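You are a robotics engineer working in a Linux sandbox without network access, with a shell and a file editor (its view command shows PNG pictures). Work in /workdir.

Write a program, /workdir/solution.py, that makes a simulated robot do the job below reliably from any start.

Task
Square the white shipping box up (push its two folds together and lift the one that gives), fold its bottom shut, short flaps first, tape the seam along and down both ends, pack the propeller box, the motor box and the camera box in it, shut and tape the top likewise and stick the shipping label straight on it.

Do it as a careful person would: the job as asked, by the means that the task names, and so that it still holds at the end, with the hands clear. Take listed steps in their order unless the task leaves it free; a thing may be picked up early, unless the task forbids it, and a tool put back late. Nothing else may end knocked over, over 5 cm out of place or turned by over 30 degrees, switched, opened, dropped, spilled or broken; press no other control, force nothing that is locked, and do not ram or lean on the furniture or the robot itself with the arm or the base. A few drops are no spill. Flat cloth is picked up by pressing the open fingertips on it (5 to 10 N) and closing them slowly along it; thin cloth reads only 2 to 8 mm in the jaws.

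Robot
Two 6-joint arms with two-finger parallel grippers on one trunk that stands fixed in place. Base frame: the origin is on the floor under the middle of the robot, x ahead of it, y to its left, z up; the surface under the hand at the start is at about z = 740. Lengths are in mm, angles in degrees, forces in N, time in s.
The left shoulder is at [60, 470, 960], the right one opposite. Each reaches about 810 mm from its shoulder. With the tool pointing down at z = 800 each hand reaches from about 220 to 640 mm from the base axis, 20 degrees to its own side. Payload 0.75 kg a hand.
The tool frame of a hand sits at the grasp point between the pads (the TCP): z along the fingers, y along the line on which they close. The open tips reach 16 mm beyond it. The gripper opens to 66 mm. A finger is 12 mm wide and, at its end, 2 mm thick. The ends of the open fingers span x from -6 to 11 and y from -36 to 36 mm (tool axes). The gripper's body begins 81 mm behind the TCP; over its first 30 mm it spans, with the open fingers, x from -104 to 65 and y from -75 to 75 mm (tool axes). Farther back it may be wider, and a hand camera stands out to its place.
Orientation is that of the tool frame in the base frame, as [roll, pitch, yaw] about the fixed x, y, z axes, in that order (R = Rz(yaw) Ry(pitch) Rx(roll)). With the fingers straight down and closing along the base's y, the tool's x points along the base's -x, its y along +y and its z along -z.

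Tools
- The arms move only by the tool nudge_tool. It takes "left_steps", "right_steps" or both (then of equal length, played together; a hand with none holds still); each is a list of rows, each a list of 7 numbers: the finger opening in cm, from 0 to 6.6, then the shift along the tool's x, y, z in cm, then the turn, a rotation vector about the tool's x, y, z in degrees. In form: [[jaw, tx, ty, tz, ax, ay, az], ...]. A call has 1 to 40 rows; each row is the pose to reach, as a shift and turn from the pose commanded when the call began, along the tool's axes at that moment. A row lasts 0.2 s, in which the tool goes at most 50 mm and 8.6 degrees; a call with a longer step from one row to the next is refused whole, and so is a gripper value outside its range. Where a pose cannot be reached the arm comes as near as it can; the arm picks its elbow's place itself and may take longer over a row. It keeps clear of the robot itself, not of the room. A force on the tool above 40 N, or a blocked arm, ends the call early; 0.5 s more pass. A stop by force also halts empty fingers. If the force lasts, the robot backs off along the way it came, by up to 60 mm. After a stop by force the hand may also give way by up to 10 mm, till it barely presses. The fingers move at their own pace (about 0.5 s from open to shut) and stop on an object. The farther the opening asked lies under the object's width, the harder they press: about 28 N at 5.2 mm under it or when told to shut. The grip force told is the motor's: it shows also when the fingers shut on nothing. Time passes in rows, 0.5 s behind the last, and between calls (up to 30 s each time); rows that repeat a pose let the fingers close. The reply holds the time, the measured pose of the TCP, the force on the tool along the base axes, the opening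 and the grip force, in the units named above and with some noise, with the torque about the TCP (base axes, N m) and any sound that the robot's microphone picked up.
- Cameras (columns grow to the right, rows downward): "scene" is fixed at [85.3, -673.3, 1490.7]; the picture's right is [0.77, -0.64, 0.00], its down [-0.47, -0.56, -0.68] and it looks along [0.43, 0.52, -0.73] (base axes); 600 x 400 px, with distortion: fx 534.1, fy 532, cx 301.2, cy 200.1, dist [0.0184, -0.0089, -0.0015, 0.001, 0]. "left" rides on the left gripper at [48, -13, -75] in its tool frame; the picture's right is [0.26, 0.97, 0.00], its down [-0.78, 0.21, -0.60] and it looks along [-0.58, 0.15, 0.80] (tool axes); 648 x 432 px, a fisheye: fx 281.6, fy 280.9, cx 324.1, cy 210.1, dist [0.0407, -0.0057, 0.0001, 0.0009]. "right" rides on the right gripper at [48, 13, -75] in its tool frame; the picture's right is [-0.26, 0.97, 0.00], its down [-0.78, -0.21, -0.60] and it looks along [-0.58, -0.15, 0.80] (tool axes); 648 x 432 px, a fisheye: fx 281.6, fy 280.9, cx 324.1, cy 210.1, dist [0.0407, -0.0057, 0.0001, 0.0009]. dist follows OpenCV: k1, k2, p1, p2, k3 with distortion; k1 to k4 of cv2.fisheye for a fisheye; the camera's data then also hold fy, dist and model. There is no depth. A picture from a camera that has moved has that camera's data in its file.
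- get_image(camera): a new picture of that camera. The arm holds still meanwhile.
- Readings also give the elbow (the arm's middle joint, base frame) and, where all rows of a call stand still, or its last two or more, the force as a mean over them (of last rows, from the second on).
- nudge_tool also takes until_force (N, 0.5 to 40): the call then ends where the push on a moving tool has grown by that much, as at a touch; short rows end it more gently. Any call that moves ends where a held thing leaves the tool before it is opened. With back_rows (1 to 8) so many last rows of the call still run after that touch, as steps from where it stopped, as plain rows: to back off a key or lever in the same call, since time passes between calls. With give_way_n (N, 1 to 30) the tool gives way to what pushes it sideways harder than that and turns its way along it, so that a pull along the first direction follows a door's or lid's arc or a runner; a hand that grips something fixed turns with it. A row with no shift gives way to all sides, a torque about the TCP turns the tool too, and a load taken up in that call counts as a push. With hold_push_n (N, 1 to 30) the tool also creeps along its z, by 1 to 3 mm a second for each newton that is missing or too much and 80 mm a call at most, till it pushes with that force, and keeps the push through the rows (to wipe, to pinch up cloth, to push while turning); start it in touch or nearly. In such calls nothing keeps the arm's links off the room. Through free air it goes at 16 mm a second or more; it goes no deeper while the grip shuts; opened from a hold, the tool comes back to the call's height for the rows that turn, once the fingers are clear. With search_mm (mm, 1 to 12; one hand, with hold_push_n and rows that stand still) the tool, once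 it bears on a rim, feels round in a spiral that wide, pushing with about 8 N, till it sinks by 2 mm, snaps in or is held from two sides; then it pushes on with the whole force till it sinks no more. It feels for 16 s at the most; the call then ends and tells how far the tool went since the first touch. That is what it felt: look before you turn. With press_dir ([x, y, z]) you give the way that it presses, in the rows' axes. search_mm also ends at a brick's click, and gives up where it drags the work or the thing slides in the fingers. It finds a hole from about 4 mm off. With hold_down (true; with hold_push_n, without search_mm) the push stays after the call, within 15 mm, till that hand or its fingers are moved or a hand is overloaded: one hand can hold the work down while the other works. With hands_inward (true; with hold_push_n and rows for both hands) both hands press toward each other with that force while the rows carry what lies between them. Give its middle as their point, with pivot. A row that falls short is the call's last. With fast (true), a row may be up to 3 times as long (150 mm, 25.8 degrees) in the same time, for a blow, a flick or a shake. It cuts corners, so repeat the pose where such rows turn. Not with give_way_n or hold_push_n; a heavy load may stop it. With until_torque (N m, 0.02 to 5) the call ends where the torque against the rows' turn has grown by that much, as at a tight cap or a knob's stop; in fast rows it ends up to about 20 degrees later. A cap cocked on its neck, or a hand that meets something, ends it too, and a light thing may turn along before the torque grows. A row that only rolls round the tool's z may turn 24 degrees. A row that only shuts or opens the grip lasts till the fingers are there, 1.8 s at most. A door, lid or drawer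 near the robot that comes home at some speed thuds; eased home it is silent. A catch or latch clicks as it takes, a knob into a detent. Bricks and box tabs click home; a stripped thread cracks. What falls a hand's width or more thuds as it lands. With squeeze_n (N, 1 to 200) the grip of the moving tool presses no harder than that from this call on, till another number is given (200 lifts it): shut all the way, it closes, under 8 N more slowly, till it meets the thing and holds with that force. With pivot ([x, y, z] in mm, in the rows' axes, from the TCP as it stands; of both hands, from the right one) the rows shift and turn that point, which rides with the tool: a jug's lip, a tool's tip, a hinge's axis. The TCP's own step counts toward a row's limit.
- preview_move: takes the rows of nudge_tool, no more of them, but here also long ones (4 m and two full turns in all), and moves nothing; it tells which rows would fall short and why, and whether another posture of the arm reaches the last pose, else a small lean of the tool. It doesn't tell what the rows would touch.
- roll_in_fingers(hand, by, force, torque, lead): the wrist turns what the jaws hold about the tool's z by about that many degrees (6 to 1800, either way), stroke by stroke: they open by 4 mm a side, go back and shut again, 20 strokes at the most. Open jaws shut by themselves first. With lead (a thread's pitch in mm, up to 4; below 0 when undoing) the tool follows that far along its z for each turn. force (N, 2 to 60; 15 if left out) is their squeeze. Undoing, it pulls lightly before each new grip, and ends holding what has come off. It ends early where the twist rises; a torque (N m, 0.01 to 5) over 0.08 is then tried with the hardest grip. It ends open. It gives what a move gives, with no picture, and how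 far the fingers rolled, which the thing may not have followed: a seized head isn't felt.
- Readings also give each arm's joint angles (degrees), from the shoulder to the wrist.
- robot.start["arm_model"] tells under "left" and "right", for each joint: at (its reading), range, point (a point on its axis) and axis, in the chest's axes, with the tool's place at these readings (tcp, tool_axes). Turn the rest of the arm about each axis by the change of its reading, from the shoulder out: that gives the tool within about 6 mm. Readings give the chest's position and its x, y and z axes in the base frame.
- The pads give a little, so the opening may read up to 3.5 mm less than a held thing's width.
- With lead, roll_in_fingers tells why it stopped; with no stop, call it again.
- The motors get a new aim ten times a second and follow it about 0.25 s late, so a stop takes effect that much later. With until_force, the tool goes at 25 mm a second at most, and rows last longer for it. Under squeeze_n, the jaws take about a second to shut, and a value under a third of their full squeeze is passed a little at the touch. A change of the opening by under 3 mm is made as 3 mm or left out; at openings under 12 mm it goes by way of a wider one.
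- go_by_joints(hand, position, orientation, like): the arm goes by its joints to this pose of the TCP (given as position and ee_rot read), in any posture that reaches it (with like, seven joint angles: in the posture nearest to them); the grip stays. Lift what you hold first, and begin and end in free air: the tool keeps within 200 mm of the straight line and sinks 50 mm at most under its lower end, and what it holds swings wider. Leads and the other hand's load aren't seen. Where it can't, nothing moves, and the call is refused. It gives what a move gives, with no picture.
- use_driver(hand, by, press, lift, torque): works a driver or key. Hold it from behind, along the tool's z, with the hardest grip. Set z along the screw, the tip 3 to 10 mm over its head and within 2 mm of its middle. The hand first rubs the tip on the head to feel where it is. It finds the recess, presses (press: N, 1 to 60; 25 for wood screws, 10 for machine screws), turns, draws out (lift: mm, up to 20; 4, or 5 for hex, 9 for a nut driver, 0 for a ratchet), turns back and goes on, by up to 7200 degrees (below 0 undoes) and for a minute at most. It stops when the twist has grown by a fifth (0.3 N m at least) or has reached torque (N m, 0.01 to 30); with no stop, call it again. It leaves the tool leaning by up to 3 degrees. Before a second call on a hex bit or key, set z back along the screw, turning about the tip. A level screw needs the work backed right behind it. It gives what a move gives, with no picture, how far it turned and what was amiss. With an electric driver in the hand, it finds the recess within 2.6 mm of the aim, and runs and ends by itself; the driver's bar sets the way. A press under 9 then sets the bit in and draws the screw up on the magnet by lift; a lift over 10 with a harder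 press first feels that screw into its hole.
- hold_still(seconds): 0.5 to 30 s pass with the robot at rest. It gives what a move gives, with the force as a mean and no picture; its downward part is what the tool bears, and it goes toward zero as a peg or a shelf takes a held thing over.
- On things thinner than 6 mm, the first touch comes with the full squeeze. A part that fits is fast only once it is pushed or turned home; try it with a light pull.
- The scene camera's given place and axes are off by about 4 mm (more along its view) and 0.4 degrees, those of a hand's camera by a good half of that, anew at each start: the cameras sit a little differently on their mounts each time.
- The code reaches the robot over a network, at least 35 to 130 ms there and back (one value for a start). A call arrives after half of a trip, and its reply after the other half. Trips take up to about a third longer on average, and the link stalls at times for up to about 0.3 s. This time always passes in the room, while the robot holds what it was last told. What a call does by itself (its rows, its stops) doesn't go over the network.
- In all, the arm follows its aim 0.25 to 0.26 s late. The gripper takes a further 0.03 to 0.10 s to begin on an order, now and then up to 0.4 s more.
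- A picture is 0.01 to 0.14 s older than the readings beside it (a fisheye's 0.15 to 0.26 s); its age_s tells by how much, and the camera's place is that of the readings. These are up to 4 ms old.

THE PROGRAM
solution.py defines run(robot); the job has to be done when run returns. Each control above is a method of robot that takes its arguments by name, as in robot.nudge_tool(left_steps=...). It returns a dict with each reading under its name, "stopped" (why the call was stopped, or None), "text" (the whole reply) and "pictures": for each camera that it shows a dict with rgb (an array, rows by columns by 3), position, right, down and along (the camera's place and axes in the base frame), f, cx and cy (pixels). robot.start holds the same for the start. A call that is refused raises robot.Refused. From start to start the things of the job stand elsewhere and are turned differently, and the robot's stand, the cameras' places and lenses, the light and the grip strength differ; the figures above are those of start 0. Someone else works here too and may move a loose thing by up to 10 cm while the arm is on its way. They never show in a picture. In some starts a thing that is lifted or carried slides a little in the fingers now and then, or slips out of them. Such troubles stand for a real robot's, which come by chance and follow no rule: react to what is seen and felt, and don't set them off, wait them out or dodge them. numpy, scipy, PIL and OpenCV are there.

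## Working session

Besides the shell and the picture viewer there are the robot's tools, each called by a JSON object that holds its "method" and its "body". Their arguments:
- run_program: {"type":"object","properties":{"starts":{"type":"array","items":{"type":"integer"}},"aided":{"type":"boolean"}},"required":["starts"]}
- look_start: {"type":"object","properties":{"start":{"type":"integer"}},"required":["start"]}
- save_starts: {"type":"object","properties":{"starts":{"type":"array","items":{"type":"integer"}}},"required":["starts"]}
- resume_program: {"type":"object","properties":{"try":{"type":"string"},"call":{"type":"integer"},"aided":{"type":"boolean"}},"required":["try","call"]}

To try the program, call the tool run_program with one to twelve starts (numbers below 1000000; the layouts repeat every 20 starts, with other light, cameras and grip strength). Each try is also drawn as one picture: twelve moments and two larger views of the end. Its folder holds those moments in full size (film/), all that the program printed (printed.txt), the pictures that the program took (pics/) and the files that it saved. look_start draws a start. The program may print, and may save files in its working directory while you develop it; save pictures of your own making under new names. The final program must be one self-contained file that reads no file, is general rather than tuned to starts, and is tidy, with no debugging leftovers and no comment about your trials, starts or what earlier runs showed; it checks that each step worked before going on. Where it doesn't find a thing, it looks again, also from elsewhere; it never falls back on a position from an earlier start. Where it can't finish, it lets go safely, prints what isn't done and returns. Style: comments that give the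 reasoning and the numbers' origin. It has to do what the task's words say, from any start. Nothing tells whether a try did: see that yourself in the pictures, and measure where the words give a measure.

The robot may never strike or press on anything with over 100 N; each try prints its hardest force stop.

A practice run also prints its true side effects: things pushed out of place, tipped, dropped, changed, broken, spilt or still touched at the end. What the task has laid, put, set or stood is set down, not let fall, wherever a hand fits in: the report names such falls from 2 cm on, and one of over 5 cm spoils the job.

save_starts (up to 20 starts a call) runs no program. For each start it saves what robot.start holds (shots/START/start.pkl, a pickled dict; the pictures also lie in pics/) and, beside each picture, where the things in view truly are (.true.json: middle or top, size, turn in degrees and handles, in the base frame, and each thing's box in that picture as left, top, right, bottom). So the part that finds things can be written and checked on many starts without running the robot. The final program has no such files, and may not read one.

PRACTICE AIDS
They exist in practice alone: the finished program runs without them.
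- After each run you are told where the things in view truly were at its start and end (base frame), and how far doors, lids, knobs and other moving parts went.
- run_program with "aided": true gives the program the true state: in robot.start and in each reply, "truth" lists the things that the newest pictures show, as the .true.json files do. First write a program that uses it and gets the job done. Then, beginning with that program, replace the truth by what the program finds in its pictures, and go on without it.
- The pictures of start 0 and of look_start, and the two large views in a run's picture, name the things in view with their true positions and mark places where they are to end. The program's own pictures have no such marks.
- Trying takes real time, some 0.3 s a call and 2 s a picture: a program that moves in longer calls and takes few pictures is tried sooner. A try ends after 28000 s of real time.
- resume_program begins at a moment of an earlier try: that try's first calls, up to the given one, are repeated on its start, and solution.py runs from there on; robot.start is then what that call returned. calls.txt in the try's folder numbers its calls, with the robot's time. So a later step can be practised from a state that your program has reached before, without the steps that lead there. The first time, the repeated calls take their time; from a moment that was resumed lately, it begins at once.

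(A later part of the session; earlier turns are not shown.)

View /workdir/v/m.png

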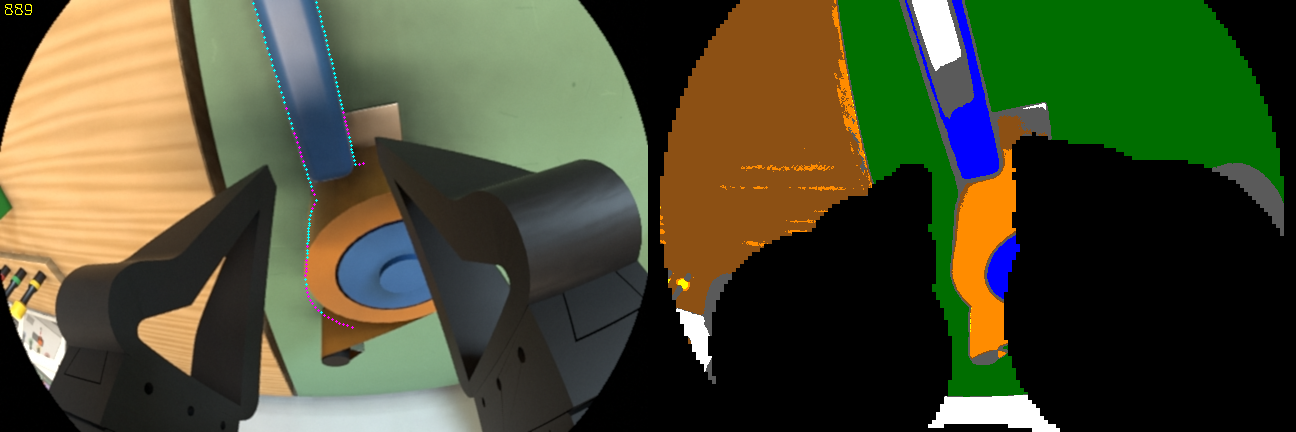

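```bash
cd /workdir && wc -l final/*.py && ls runs | tail -20
```

```text
   197 final/1geo.py
   192 final/2bot.py
   290 final/3plan.py
   310 final/4see.py
   275 final/5things.py
   535 final/6acts.py
   191 final/7look.py
   160 final/8plan.py
   296 final/9job.py
  2446 total
115_start47
116_start48
116_start49
116_start50
116_start51
117_start50
118_start50
119_start50
120_start48
121_start48
122_start48
123_start50
124_start50
125_start50
126_start50
127_start50
128_start50
129_start41
129_start43
129_start50
```

```bash
cd /workdir && cat final/6acts.py
```

```text
# ---------------------------------------------------------------------------------------------------------------
# Actions. Each gives orders to `bot`, the real one or a rehearsal of it. Its last arguments are the ways in which
# it can be done. Without a target, one that moves the box is rehearsed no farther than its setting out.
# Side +1 is the left hand's, side -1 the right hand's.

# A hand that has nothing to do waits here, high and far out, with its camera toward the work.
REST = {"left": pose([250, 400, 1080], axes_zx(lean(-50, 25), -rz(-50) @ X)),
        "right": pose([270, -470, 1080], axes_zx(lean(50, 25), -rz(50) @ X))}


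def both(function, *arguments):
    return {"left": function(1, *arguments), "right": function(-1, *arguments)}


def pick(bot, thing, hand, grasp, skew=0):
    """Takes a thing from the table. `grasp` is the tool's pose in the thing's frame. Jaws set `skew` turn it as they shut."""
    def above(height):
        T = thing.frame() @ grasp
        return {hand: pose(T[:3, 3] + height * Z, rz(skew) @ T[:3, :3])}

    bot.jaws(**{hand: min(OPEN, thing.width + 18 + abs(skew))})
    bot.travel(**{other(hand): REST[other(hand)]})
    bot.arrive(thing, **above(75))
    bot.move(**above(45), step=10)
    bot.settle(hand)
    bot.check(thing, hand)
    bot.move(**above(0), step=10)
    bot.settle(hand)
    lifted = [above(0)[hand] @ inv(grasp) @ T @ grasp for T in thing.ascent(grasp)]
    bot.grip(**{hand: 0})
    bot.hold(hand, thing, grasp)
    bot.move(**{hand: lifted}, step=12, turn=4)


def put(bot, thing, hand, grasp, place):
    """Lays the thing down with its frame at `place`. For the last few mm the arm no longer bears its weight."""
    grasp, place = bot.hold(hand, thing, grasp), shifted(place, -thing.sunk * Z)
    *low, near, high = (place @ T for T in thing.ascent(grasp))
    bot.travel(**{hand: high @ grasp})
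    grasp = bot.hold(hand, thing, grasp)
    bot.move(**{hand: near @ grasp}, step=12)
    bot.settle(hand)
    bot.move(**{hand: [T @ grasp for T in low[::-1]]}, step=10, turn=4)
    bot.release(hand)
    bot.move(**{hand: place @ grasp}, step=3)
    bot.grip(**{hand: min(OPEN, thing.width + 18)})
    bot.move(**{hand: shifted(place @ grasp, 70 * Z)}, step=12)


def slide(bot, box, target, left_way, right_way):
    """Slides the flat box over the table between the fingertips. Each way begins with their place along the fold.

    The left hand, which has far to reach, leans with shut fingers; the right one's stand upright and keep the fold down.
    """
    def at_fold(side, ground, out, height):
        if side > 0:
            along, slant, azimuth, spin = left_way
            point = [along, LONG / 2 + 3 + 3 * cos(spin) + out, height + 1.5]
            return ground @ tip_at(point, lean(azimuth, slant), -rz(azimuth + spin) @ X, 3.5 + 5.5 * cos(spin))
        along, slant, facing = right_way
        point = [along, -LONG / 2 - SHORT * cos(box.corner) - out, SHORT * sin(max(box.corner - 4, 0)) + height]
        return ground @ tip_at(point, lean(90, slant), -facing * Y, 3.5 - 5.5 * facing)

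    start, end = box.ground(), (target or box).ground()
    bot.jaws(left=0, right=OPEN)
    bot.arrive(box, **both(at_fold, start, 10, 50))
    bot.move(**both(at_fold, start, 10, 8), step=10)
    bot.settle(*HANDS, tolerance=1.5)
    bot.move(**both(lambda side: [at_fold(side, start, out, -0.5) for out in (10, 0)]), step=3)
    way = [blend(start, end, s) for s in (0, 0, *np.linspace(0, 1, 7))]
    bot.move(**both(lambda side: [at_fold(side, ground, 0, -0.5) for ground in way]), step=8, turn=2, push=both(lambda side: -Z), squeeze=6)
    for ground in way[4::2]:
        bot.sweep(moved(ground @ inv(start), box.balls()))
    bot.move(**both(lambda side: [at_fold(side, end, 8, height) for height in (2, 20)]), step=5)
    bot.move(**both(at_fold, end, 10, 60))


def open_up(bot, box):
    """Pushes the folds together and lifts the right one, which gives, along its arc till the box is square.

    A push above or below a fold's crease keeps the box shut. So each fingertip, 11 mm wide, is pressed on the table and
    leans till its leading corner is at the crease, 3 and 7 mm up. As the left wall rises, the left hand leans out of its way.
    """
    ground = box.ground()

    def left(corner, out=0, height=-1):
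        slant = np.interp(corner, [20, 80], [17, 52])
        return ground @ tip_at([0, LONG / 2 + 11 * cos(slant) + 3 * sin(corner) + out, height], lean(-90, slant), Y, 9)

    def right(corner, out=0, height=-1):
        radius, slant = np.interp(corner, [0, 30, 60], [SHORT, SHORT - 2, SHORT - 10]), np.interp(corner, [10, 40], [37, 28])
        y = -LONG / 2 - radius * cos(corner) - CARD * sin(corner) - out
        return ground @ tip_at([0, y, height + 11 * sin(slant) + radius * sin(corner)], lean(90, slant), -Y, -2)

    def swing(first, last, **how):
        corners = np.linspace(first, last, int((last - first) / 4) + 2)
        bot.move(left=[left(corner) for corner in corners], right=[right(corner) for corner in corners], **how)

    def pushing(force, *down):
        return both(lambda side: -force * side * ground[:3, 1] - down[side < 0] * Z)

    bot.jaws(left=OPEN, right=OPEN)
    bot.arrive(box, left=left(0, 13, 45), right=right(0, 13, 45))
    bot.move(left=left(0, 12, 6), right=right(0, 12, 6), step=10)
    bot.settle(*HANDS, tolerance=1.5)
    bot.move(left=[left(0, 9), left(0)], right=[right(0, 9), right(0)], step=3, push=pushing(0, 5, 3))
    bot.move(left=[left(0)] * 3, right=[right(0)] * 3, push=pushing(21, 5, 3))
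    swing(0, 10, push=pushing(21, 5, 0))
    swing(10, 26, push=pushing(12, 3, 0))
    swing(26, 92, wait=10)
    for corner in (10, 50, 92):
        bot.sweep(box.at(corner=corner).balls())
    bot.move(right=[right(corner) for corner in range(88, 20, -4)] + [right(24, 25), right(24, 25, 60)])
    bot.move(left=left(92, 10, 60), step=12)


def stand_up(bot, box, target, facing):
    """Scoops up the upper bottom flap, pinches it, and turns the box bottom up in the air; dragged, it would fall flat."""
    rise, half = CARD + SHORT * sin(box.corner), LONG_HINGE + FLAP
    far_edge = box.ground() @ pose([half, -SHORT / 2 * cos(box.corner), 0])

    def at_flap(edge, tipped, slant, opening):
        """The lower pad, 28 mm from its end, is at the flap's edge while the box is tipped about `edge`."""
        R = axes_zx(lean(0, slant), -facing * Y)
        return edge @ pose(ry(tipped) @ [-2 * half, 0, rise + 2 * (opening == 0)] - R @ [3.5, facing * opening / 2, -12], R)

    scoop = at_flap(far_edge, 0, 45, OPEN)
    bot.jaws(right=OPEN)
    bot.travel(left=REST["left"])
    bot.arrive(box, right=shifted(scoop, far_edge[:3, :3] @ [-38, 0, 20]))
    bot.settle("right", tolerance=2)
    bot.move(right=[shifted(scoop, far_edge[:3, :3] @ [-10, 0, 0])] + [at_flap(far_edge, a, 45 + a / 3, OPEN) for a in range(0, 26, 3)], step=6)
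    bot.jaws(right=0)
    bot.move(right=at_flap(far_edge, 32, 58, 0), wait=3)
    end = target.ground() @ pose([-CARD - SHORT / 2 * sin(box.corner), 0, 0]) if target else far_edge
    way = [(shifted(blend(far_edge, end, s), 25 * Z), 32 + 58 * s) for s in np.linspace(0, bool(target), 8)]
    bot.move(right=[at_flap(edge, a, 90 - a, 0) for edge, a in way], step=10)
    for edge, a in way[::2]:
        bot.sweep(moved(edge @ pose(R=ry(a)) @ inv(far_edge), box.balls()))
    if target:
        down = shifted(at_flap(end, 90, 0, 0), -Z)
        bot.move(right=down, step=5)
        bot.grip(right=40)
        bot.move(right=shifted(down, 60 * Z))


def carry(bot, box, target, bend, slants):
    """Carries the box by its upright short flaps. By turning them it bends the corners to `bend` on the way, if given."""
    def at_flap(side, rim, corner, lift):
        R = rz(corner - 90)
        return rim @ pose(side * (LONG / 2 * Y + R @ (CARD / 2 * Y)) + (45 + lift) * Z, R @ axes_zx(lean(0, slants[side < 0]), -X))

    start, end = box.rim(), (target or box).rim()
    way = [(blend(start, end, s), box.corner) for s in np.linspace(0, 1, 7)]
    if bend:
        way += [(end, corner) for corner in (*np.linspace(box.corner, bend, 14), *[bend] * 4, *np.linspace(bend, target.corner, 8))]
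    bot.jaws(left=40, right=40)
    bot.arrive(box, **both(at_flap, *way[0], 56))
    bot.settle(*HANDS, tolerance=2)
    bot.move(**both(at_flap, *way[0], 0), step=12)
    bot.grip(left=0, right=0)
    bot.move(**both(at_flap, *way[0], 12), step=6)
    bot.move(**both(lambda side: [at_flap(side, rim, corner, 12) for rim, corner in way]), step=20)
    for rim, corner in way[3::3]:
        bot.sweep(box.at(*rim[:2, 3], heading(rim[:, 0]), corner).balls())
    bot.move(**both(at_flap, *way[-1], -1), step=4)
    bot.grip(left=36, right=36)
    bot.move(**both(at_flap, *way[-1], 56), step=15)


def crease(bot, box, opening, slants):
    """Folds the short flaps in and pinches each against its wall. Bent that far, they spring back to about level."""
    rim = box.rim()

    def astride(side, inward, height):
        """The inner fingertip's place, from the flap's hinge, while the jaws are open."""
        point = [20, side * (LONG / 2 - inward + OPEN / 2), SHORT_HINGE - LONG_HINGE + height]
        return rim @ tip_at(point, lean(0, slants[side < 0]), -X)

    def arc(side):
        return [astride(side, 52 * sin(a) - np.interp(a, [0, 60, 90], [20, 8, 6]), 52 * cos(a) + CARD * sin(a)) for a in np.arange(0, 91, 7.5)]

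    inward = (OPEN + opening) / 2 - CARD
    bot.jaws(left=OPEN, right=OPEN)
    bot.arrive(box, **both(astride, -32, 90))
    bot.settle(*HANDS, tolerance=2)
    bot.move(**both(astride, -32, 55))
    bot.move(**both(arc))
    bot.move(**both(astride, inward, -38), step=8)
    bot.grip(left=opening, right=opening)
    bot.move(**both(astride, inward, -38), wait=4)
    bot.grip(left=OPEN, right=OPEN)
    bot.move(**both(astride, inward, 90), step=15)


def fold(bot, box, swings):
    """Folds both long flaps down at once, so that the pushes cancel. They spring back half way."""
    rim = box.rim()

    def on_flap(side, a, out=0):
        off = np.interp(a, [-35, 0, 60, 90], [11, 8, 6, CARD]) + out
        point = [side * (SHORT / 2 - 60 * sin(a) + off * cos(a)), 0, 60 * cos(a) + off * sin(a)]
        azimuth = 90 + 90 * side + swings[side < 0]
        return rim @ tip_at(point, lean(azimuth, np.interp(a, [-35, 0, 90], [52, 42, 52])), -rz(azimuth) @ X, 0)

    def against(side, a):
        return rim[:3, :3] @ vec(-side * cos(a), 0, -sin(a)) * np.interp(a, [-30, 0, 30, 90], [0, 4, 7, 9])

    first = min(0, *box.flaps.value[2:])
    bot.jaws(left=0, right=0)
    bot.arrive(box, **both(on_flap, first, 24))
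    bot.settle(*HANDS, tolerance=2)
    bot.move(**both(on_flap, first, 3))
    for last in (20, 55, 86):
        bot.move(**both(lambda side: [on_flap(side, a) for a in np.linspace(first, last, 7)]), push=both(against, last), wait=3)
        first = last
    bot.move(**both(lambda side: [on_flap(side, a) for a in range(80, 19, -10)] + [on_flap(side, 20, 20)]))


# The jaws hold the handle next to the roll, near the gun's centre of weight. To reach both ends of the box they have
# to lean toward its head; the plain grasp serves only to move the gun about.
GUN_GRASP, PLAIN_GUN_GRASP = pose([-44, -17, 4], axes_zx(lean(0, 35), X)), pose([-40, -17, 4], axes_zx(-Z, -X))


def topple(bot, gun, slant, spin):
    """Pushes over a gun that stands on edge, so that it lies on its plate. It tips by itself after 25 degrees.

    Pushed level, it only slides; so the fingertip rises with it on an arc about the plate's lower edge.
    """
    azimuth = heading(-gun.frame()[:3, 2])
    edge = pose([*apply(gun.frame(), [35, 7, -26])[:2], TABLE], rz(azimuth))

    def at_roll(angle, out=0, up=0):
        return edge @ tip_at(ry(angle) @ [-52 - out, 0, 82] + up * Z, lean(0, slant), rz(spin) @ X)

    bot.jaws(right=0)
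    bot.travel(left=REST["left"], right=at_roll(0, 22, 60))
    bot.move(right=[at_roll(0, 22)] + [at_roll(angle) for angle in range(0, 51, 10)] + [at_roll(50, up=60)], step=6)


def heave(bot, gun, target, along, facing, slant, drag):
    """Raises the gun by the handle till it hangs, and lays it down as `target`. It turns between the pads meanwhile, so it
    can change sides. The head is dragged by `drag` if the arm does not reach over it.

    The pads' friction holds the hanging gun some 15 degrees off plumb. It has to lean the new way before it touches down.
    """
    def at_handle(lying, angle, slant=0, drag=0, up=0):
        frame = lying.frame()
        R = rz(heading(frame[:, 0])) @ ry(-slant) @ axes_zx(-Z, facing * np.sign(frame[2, 2]) * X)
        T = frame @ lying.raised(angle, drag * (1 - cos(angle)))
        bot.sweep(moved(T, gun.own_balls))
        return pose(apply(T, [along, -17, 0]) + up * Z - R @ [3.5, 0, 8], R)

    bot.jaws(right=44)
    bot.travel(left=REST["left"])
    bot.arrive(gun, right=at_handle(gun, 0, slant, up=75))
    bot.settle("right")
    bot.move(right=at_handle(gun, 0, slant), step=10)
    bot.grip(right=0)
    bot.move(right=[at_handle(gun, 75 * s, slant * (1 - s), drag, 40 * (s == 1)) for s in np.linspace(0.1, 1, 10)], step=15)
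    if target:
        bot.bear("right", gun, inv(gun.frame() @ gun.raised(75)) @ at_handle(gun, 75))
        bot.travel(right=at_handle(target, 75, up=40))
        bot.move(right=at_handle(target, 75, 42, up=40))
        bot.release("right")
        bot.move(right=[at_handle(target, 75 * s, 20 + 22 * s) for s in np.linspace(1, 0, 10)], step=15)
        bot.grip(right=44)
        bot.move(right=at_handle(target, 0, 20, up=70), step=12)


def tape(bot, box, gun, steepest, swing):
    """Rolls the tape up one end, along the seam and down the other end, while the left hand keeps the flaps shut.

    Tape sticks where the roller presses with some 6 N. The gun is always drawn, never pushed, or it would jam.
    """
    rim = box.rim()

    def roller(y, z, pitch):
        """At pitch 0 the handle points up; with more it leans the way that the gun goes."""
        return rim @ pose([0, y, z], np.column_stack([-Z, -Y, -X]) @ rz(pitch)) @ pose(-gun.tip) @ grasp

    def roller_at():
        return apply(inv(rim) @ bot.pose("right") @ inv(grasp), gun.tip)

    def roll(rows):
        """Each row holds the roller's axis (y, z), the gun's pitch, the push (y, z) and the length of a step."""
        for y, z, pitch, push_y, push_z, step in rows:
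            bot.move(right=roller(y, z, pitch), push={"right": rim[:3, :3] @ [0, push_y, push_z]}, step=step, turn=3, wait=int(abs(push_y) > 6))

    def along_wall(side, first, last):
        """Feels for an end wall and rolls along it, harder each time until tape is heard to rip off the roll."""
        for push in (8, 9.5, 11):
            roll([(side * 132, *first, 0, 0, 4), (side * 121, *first, -side * 7, 0, 4)])
            inside = roller_at()[1] - side * 5
            roll([(inside, *first, -side * push, 0, 4)])
            bot.listen()
            roll([(inside, *last, -side * push, -side * 3, 4)])
            if bot.heard("rip"):
                return
            roll([(side * 132, *last, 0, 0, 5)])

    def on_seam(height):
        return rim @ tip_at([0, 85, height], lean(-90, 38), Y, -2)

    def beside_seam(height):
        return rim @ tip_at([62, 10, height], lean(180 + swing, 48), rz(swing) @ X, -2)

    def checked_grasp():
        held = bot.hold("right", gun, GUN_GRASP)
        if (np.array(gap(held, GUN_GRASP)) > [12, 13]).any():
            raise Hindered("the tape gun has slid in the fingers")
        return held

    grasp = checked_grasp()
    bot.jaws(left=62)
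    bot.arrive(box, left=on_seam(85))
    bot.move(left=on_seam(62))
    bot.settle("left")
    bot.move(left=on_seam(25), step=8, push={"left": -14 * Z})
    bot.jaws(left=40)
    bot.move(left=on_seam(CARD), step=5, push={"left": -20 * Z})
    bot.travel(right=roller(-150, -42, -10))
    grasp = checked_grasp()
    bot.move(right=roller(-150, -42, -10))
    bot.settle("right")
    along_wall(-1, (-42, -10), (0, -5))
    roll([(-120, 16, 8, 5, 0, 4), (-110, 16, 15, 2, -2, 4), (-105, 12, 17, 3, -7, 4), (-62, 12, 20, 3, -7, 5)])
    # The tape now holds the flaps, and the left hand clears the seam. It goes on holding the box down.
    bot.move(left=on_seam(30), step=8)
    bot.jaws(left=30)
    bot.move(left=beside_seam(40))
    bot.move(left=beside_seam(CARD), step=8, push={"left": -20 * Z})
    # The gun rocks in the jaws by 4 degrees either way. So the roller rides 5 mm higher on the lid than is read, and
    # once it has dropped over the far edge, which is felt for, it hangs 10 mm lower and farther out.
    roll([(85, 11, 25, 3, -8, 6), (104, 8, 55, 2, -8, 6)])
    level = roller_at()[2]
    for y in range(108, 144, 4):
        roll([(y, 8, 55, 0, -8, 2)])
        if roller_at()[2] < level - 5:
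            break
    along_wall(1, (-2, steepest), (-48, steepest))
    # Drawn away from the box, the tape tightens over the blade and is cut.
    roll([(132, -48, steepest, 0, 0, 5), (130, -20, steepest, 0, 0, 3), (134, 30, 45, 0, 0, 5), (134, 110, 25, 0, 0, 8)])
    bot.move(left=beside_seam(40), step=12)


def clasp(frame, half, roll, tilt, swing, slant, out=0):
    """Both hands on opposite walls. The left one's open fingers roll the box, the right one's shut fingers are its pivot.

    Shut fingers form a wedge. Unless they meet the wall at 37 degrees or more, their side touches it and twists the box.
    """
    slant = max(slant, np.degrees(np.arcsin(sin(37) / cos(swing))))
    left = tip_at([half + out + 5.5 * abs(sin(tilt)), 0, 0], [-cos(tilt), 0, -sin(tilt)], [-sin(tilt), 0, cos(tilt)])
    return {"left": frame @ pose(R=rx(roll)) @ left, "right": frame @ tip_at([-half - out - 3, 0, 0], lean(swing, slant), -Z)}


def squeezed(bot, clasps, force=18, step=15):
    """Moves through the clasps while the hands press toward each other. With friction, 18 N stays under the force stop.

    A halt at each clasp keeps the arms in step. If one trailed by a centimetre, the box would swing on a single left finger.
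    """
    for poses in clasps:
        bot.move(**poses, squeeze=force, step=step, turn=5)
        wanted, found = (gap(at["left"], at["right"])[0] for at in (poses, {h: bot.pose(h) for h in HANDS}))
        if found < wanted - 14:
            raise Hindered("the box is not between the hands")


def take_between(bot, box, *hold):
    bot.jaws(left=OPEN, right=0)
    bot.arrive(box, **clasp(*hold, 25))
    bot.settle(*HANDS)
    bot.move(**clasp(*hold), step=5)
    for force in (6, 12, 18):
        squeezed(bot, [clasp(*hold)], force)


def set_down(bot, frame, *hold):
    lowered = clasp(shifted(frame, -3 * Z), *hold)
    squeezed(bot, [lowered], step=4)
    # Shut fingers can cling to the wall and draw the box after them.
    bot.jaws(right=12)
    bot.move(**{h: [lowered[h]] * 4 for h in HANDS})
    bot.move(**clasp(frame, *hold, 25), step=6)


# Here the box turns clear of the table and of the robot's plate, and both arms reach it with level hands.
TURNING_PLACE = pose([315, 15, 995], rz(48))


def flip(bot, box, target, tilt, swing):
    """Turns the box over between the hands, which hold the long walls at its centre of weight, 68 mm from the bottom."""
    half, start = SHORT / 2 + CARD, box.rim() @ pose(-64 * Z)

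    def way(frame, roll, tilt, shares):
        """From the table straight up, then over to the turning place."""
        frames = [shifted(blend(frame, TURNING_PLACE, s * s), (s - s * s) * (TURNING_PLACE - frame)[2, 3] * Z) for s in shares]
        for T in frames[::2]:
            bot.sweep(moved(T @ pose(R=rx(roll)) @ inv(start), box.balls()))
        return [clasp(T, half, roll, tilt * (1 - s * s), swing + (-30 - swing) * s, 45 + 15 * s) for T, s in zip(frames, shares)]

    take_between(bot, box, start, half, 0, tilt, swing, 45)
    squeezed(bot, way(start, 0, tilt, np.linspace(0.1, 1, 8)))
    if target:
        end = target.ground() @ pose(68 * Z)
        squeezed(bot, [clasp(TURNING_PLACE, half, -roll, 0, -30, 60) for roll in range(20, 181, 20)])
        squeezed(bot, way(end, -180, -35, np.linspace(0.9, 0.12, 8)))
        set_down(bot, end, half, -180, -35, swing, 45)


def shove(bot, box, target, turn, tilt, swing):
    """Carries the box between the hands, by its long walls or (turn 90) by its ends, once its flaps give no hold."""
    # Flared flaps would be in the way of hands at the long walls.
    turn = 90 if box.flaps.value.min() < -10 else turn
    start, end = (b.rim() @ pose(-28 * Z, rz(turn)) for b in (box, target or box))
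    hold = (LONG / 2 if turn else SHORT / 2) + CARD, 0, tilt, swing, 45
    take_between(bot, box, start, *hold)
    way = [shifted(blend(start, end, s), 9 * Z) for s in np.linspace(0, 1, 7)]
    squeezed(bot, [clasp(T, *hold) for T in way], step=8)
    for T in way[2::2]:
        bot.sweep(moved(T @ inv(start), box.balls()))
    set_down(bot, end, *hold)


def flare(bot, box, slants):
    """Bends the long top flaps outward, where they stay at some 30 degrees: between upright ones no hand fits in."""
    rim = box.rim()

    def astride(side, x, height):
        return rim @ tip_at([side * (x + OPEN / 2), 0, height + 2], lean(-90 * side, slants[side < 0]), side * Y)

    def swing(first, last, force):
        angles = np.linspace(first, last, 6)
        bot.move(**both(lambda side: [astride(side, SHORT / 2 + 55 * sin(a), 55 * cos(a)) for a in angles]),
                 push=both(lambda side: rim[:3, :3] @ vec(side * cos(last), 0, -sin(last)) * force), wait=2)

    bot.jaws(left=OPEN, right=OPEN)
    bot.arrive(box, **both(astride, 60, 98))
    bot.settle(*HANDS, tolerance=2)
    bot.move(**both(astride, 60, 55), step=12)
    bot.move(**both(astride, 72, 55), step=6)
    swing(0, 34, 8)
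    swing(34, 68, 8)
    bot.sweep(box.at(flaps=[0, 0, -70, -70]).balls())
    swing(68, 15, 0)
    bot.move(**both(astride, 85, 98))


def ware_grasp(ware, turn, slant=22, off=None):
    """From above, across the ware's width; as given, it is the grasp for packing."""
    point = [ware.slot[4] if off is None else off, 0, ware.size[2] / 2 - 3]
    return pose(R=rz(turn)) @ pose(point, axes_zx(lean(0, slant), -X))


def stow(bot, box, ware):
    """Sets the ware in the left hand down in its slot."""
    x, y, turn, roll, _ = ware.slot

    def above(height):
        # High up the left arm does not reach the far end, so the ware goes there as it sinks.
        place = [x, np.interp(height, [120, 180], [y, 24]), 2 * CARD + ware.size[2] / 2 - ware.sunk + height]
        return box.ground() @ pose(place, rx(-roll) @ rz(turn - 90 * round(heading(grasp[:, 2]) / 90))) @ grasp

    grasp = bot.hold("left", ware, ware_grasp(ware, 0))
    bot.arrive(box, left=above(180))
    grasp = bot.hold("left", ware, grasp)
    bot.move(left=[above(180), above(120), above(100)], step=12)
    bot.settle("left")
    bot.move(left=above(3 + ware.width / 2 * sin(roll)), step=8)
    bot.release("left")
    bot.grip(left=ware.width + 10)
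    bot.move(left=[above(120), above(180)], step=15)


def label_grasp(skew, bend):
    """The fingertips are 14 mm in from the free end. They point `skew` off the label's length and `bend` down against it."""
    R = ry(bend) @ rz(skew) @ axes_zx(X, -Y)
    return pose(vec(-43, -0.3 * skew, 0) - R @ [3.5, 0, 16], R)


def peel(bot, label, skew):
    """Pinches the label's free end and peels it off upward. It then hangs 15 degrees below the fingers' line."""
    def at_label(back, *shift):
        return label.frame() @ shifted(label_grasp(skew, 18), shift) @ pose(-back * Z)

    bot.jaws(left=24)
    bot.travel(right=REST["right"])
    bot.arrive(label, left=at_label(35, 0, 0, 0))
    for back in (25, 0):
        bot.move(left=at_label(back, 0, 0, 0), step=5)
        bot.settle("left")
    bot.grip(left=0)
    bot.move(left=[at_label(0, x, 0, z) for x, z in ((0, 12), (3, 30), (10, 55), (20, 85), (20, 130))], step=4)
    bot.hold("left", label, label_grasp(skew, -15))


LABEL_X = 32.0    # on the lid's half at +x; its edge stays 8 mm from the lid's


def stick(bot, box, label, skew, swing):
    """Sets the label's far end on the lid and lowers the rest about it; the right hand holds it down and rubs it on."""
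    lid = box.rim() @ pose([LABEL_X, 0, 5.5], rz(-90))

    def lowered(angle, dip, back=0, up=0):
        """The label's line slopes by `angle` down to its far end, the fingers' line by `dip`."""
        root = pose(vec(57 - 100 * cos(angle) - back, 0, 100 * sin(angle) + up), ry(dip + 15))
        return lid @ root @ pose([43, 0, 0]) @ grasp

    def pressing(x, height):
        return lid @ tip_at([x, 0, height], lean(180 + swing, 25), rz(swing) @ X)

    def press(x):
        bot.move(right=pressing(x, 15), step=10)
        bot.move(right=pressing(x, -1), step=4, push={"right": -8 * Z})

    grasp = bot.hold("left", label, label_grasp(skew, -15))
    bot.jaws(right=50)
    bot.arrive(box, left=lowered(36, 20, up=40), right=pressing(95, 50))
    # The pinched end is stiff for 24 mm beyond the fingertips. Pressed onto the lid, it is levered against the lower
    # finger and sticks there for good; so the fingers stay flat and stop 11 mm above the lid.
    for angle in (36, 30, 22, 14, 8):
        bot.move(left=lowered(angle, np.interp(angle, [8, 36], [26, 20])), step=4)
        bot.settle("left")
    bot.move(left=lowered(4.5, 26), step=2)
    bot.release("left")
    press(20)
    bot.jaws(left=12)
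    bot.move(left=[lowered(4.5, 26, 1)] * 3 + [lowered(2, 31, 3), lowered(2, 31, 52, 1)], step=3)
    bot.move(left=lowered(2, 31, 77, 57))
    for last, x in zip((20, 48, -10, -30), (48, -10, -30, -50)):
        bot.move(right=pressing(last, 15), step=6)
        press(x)
    bot.move(right=[pressing(-50, 15), pressing(0, 70)], step=10)
```

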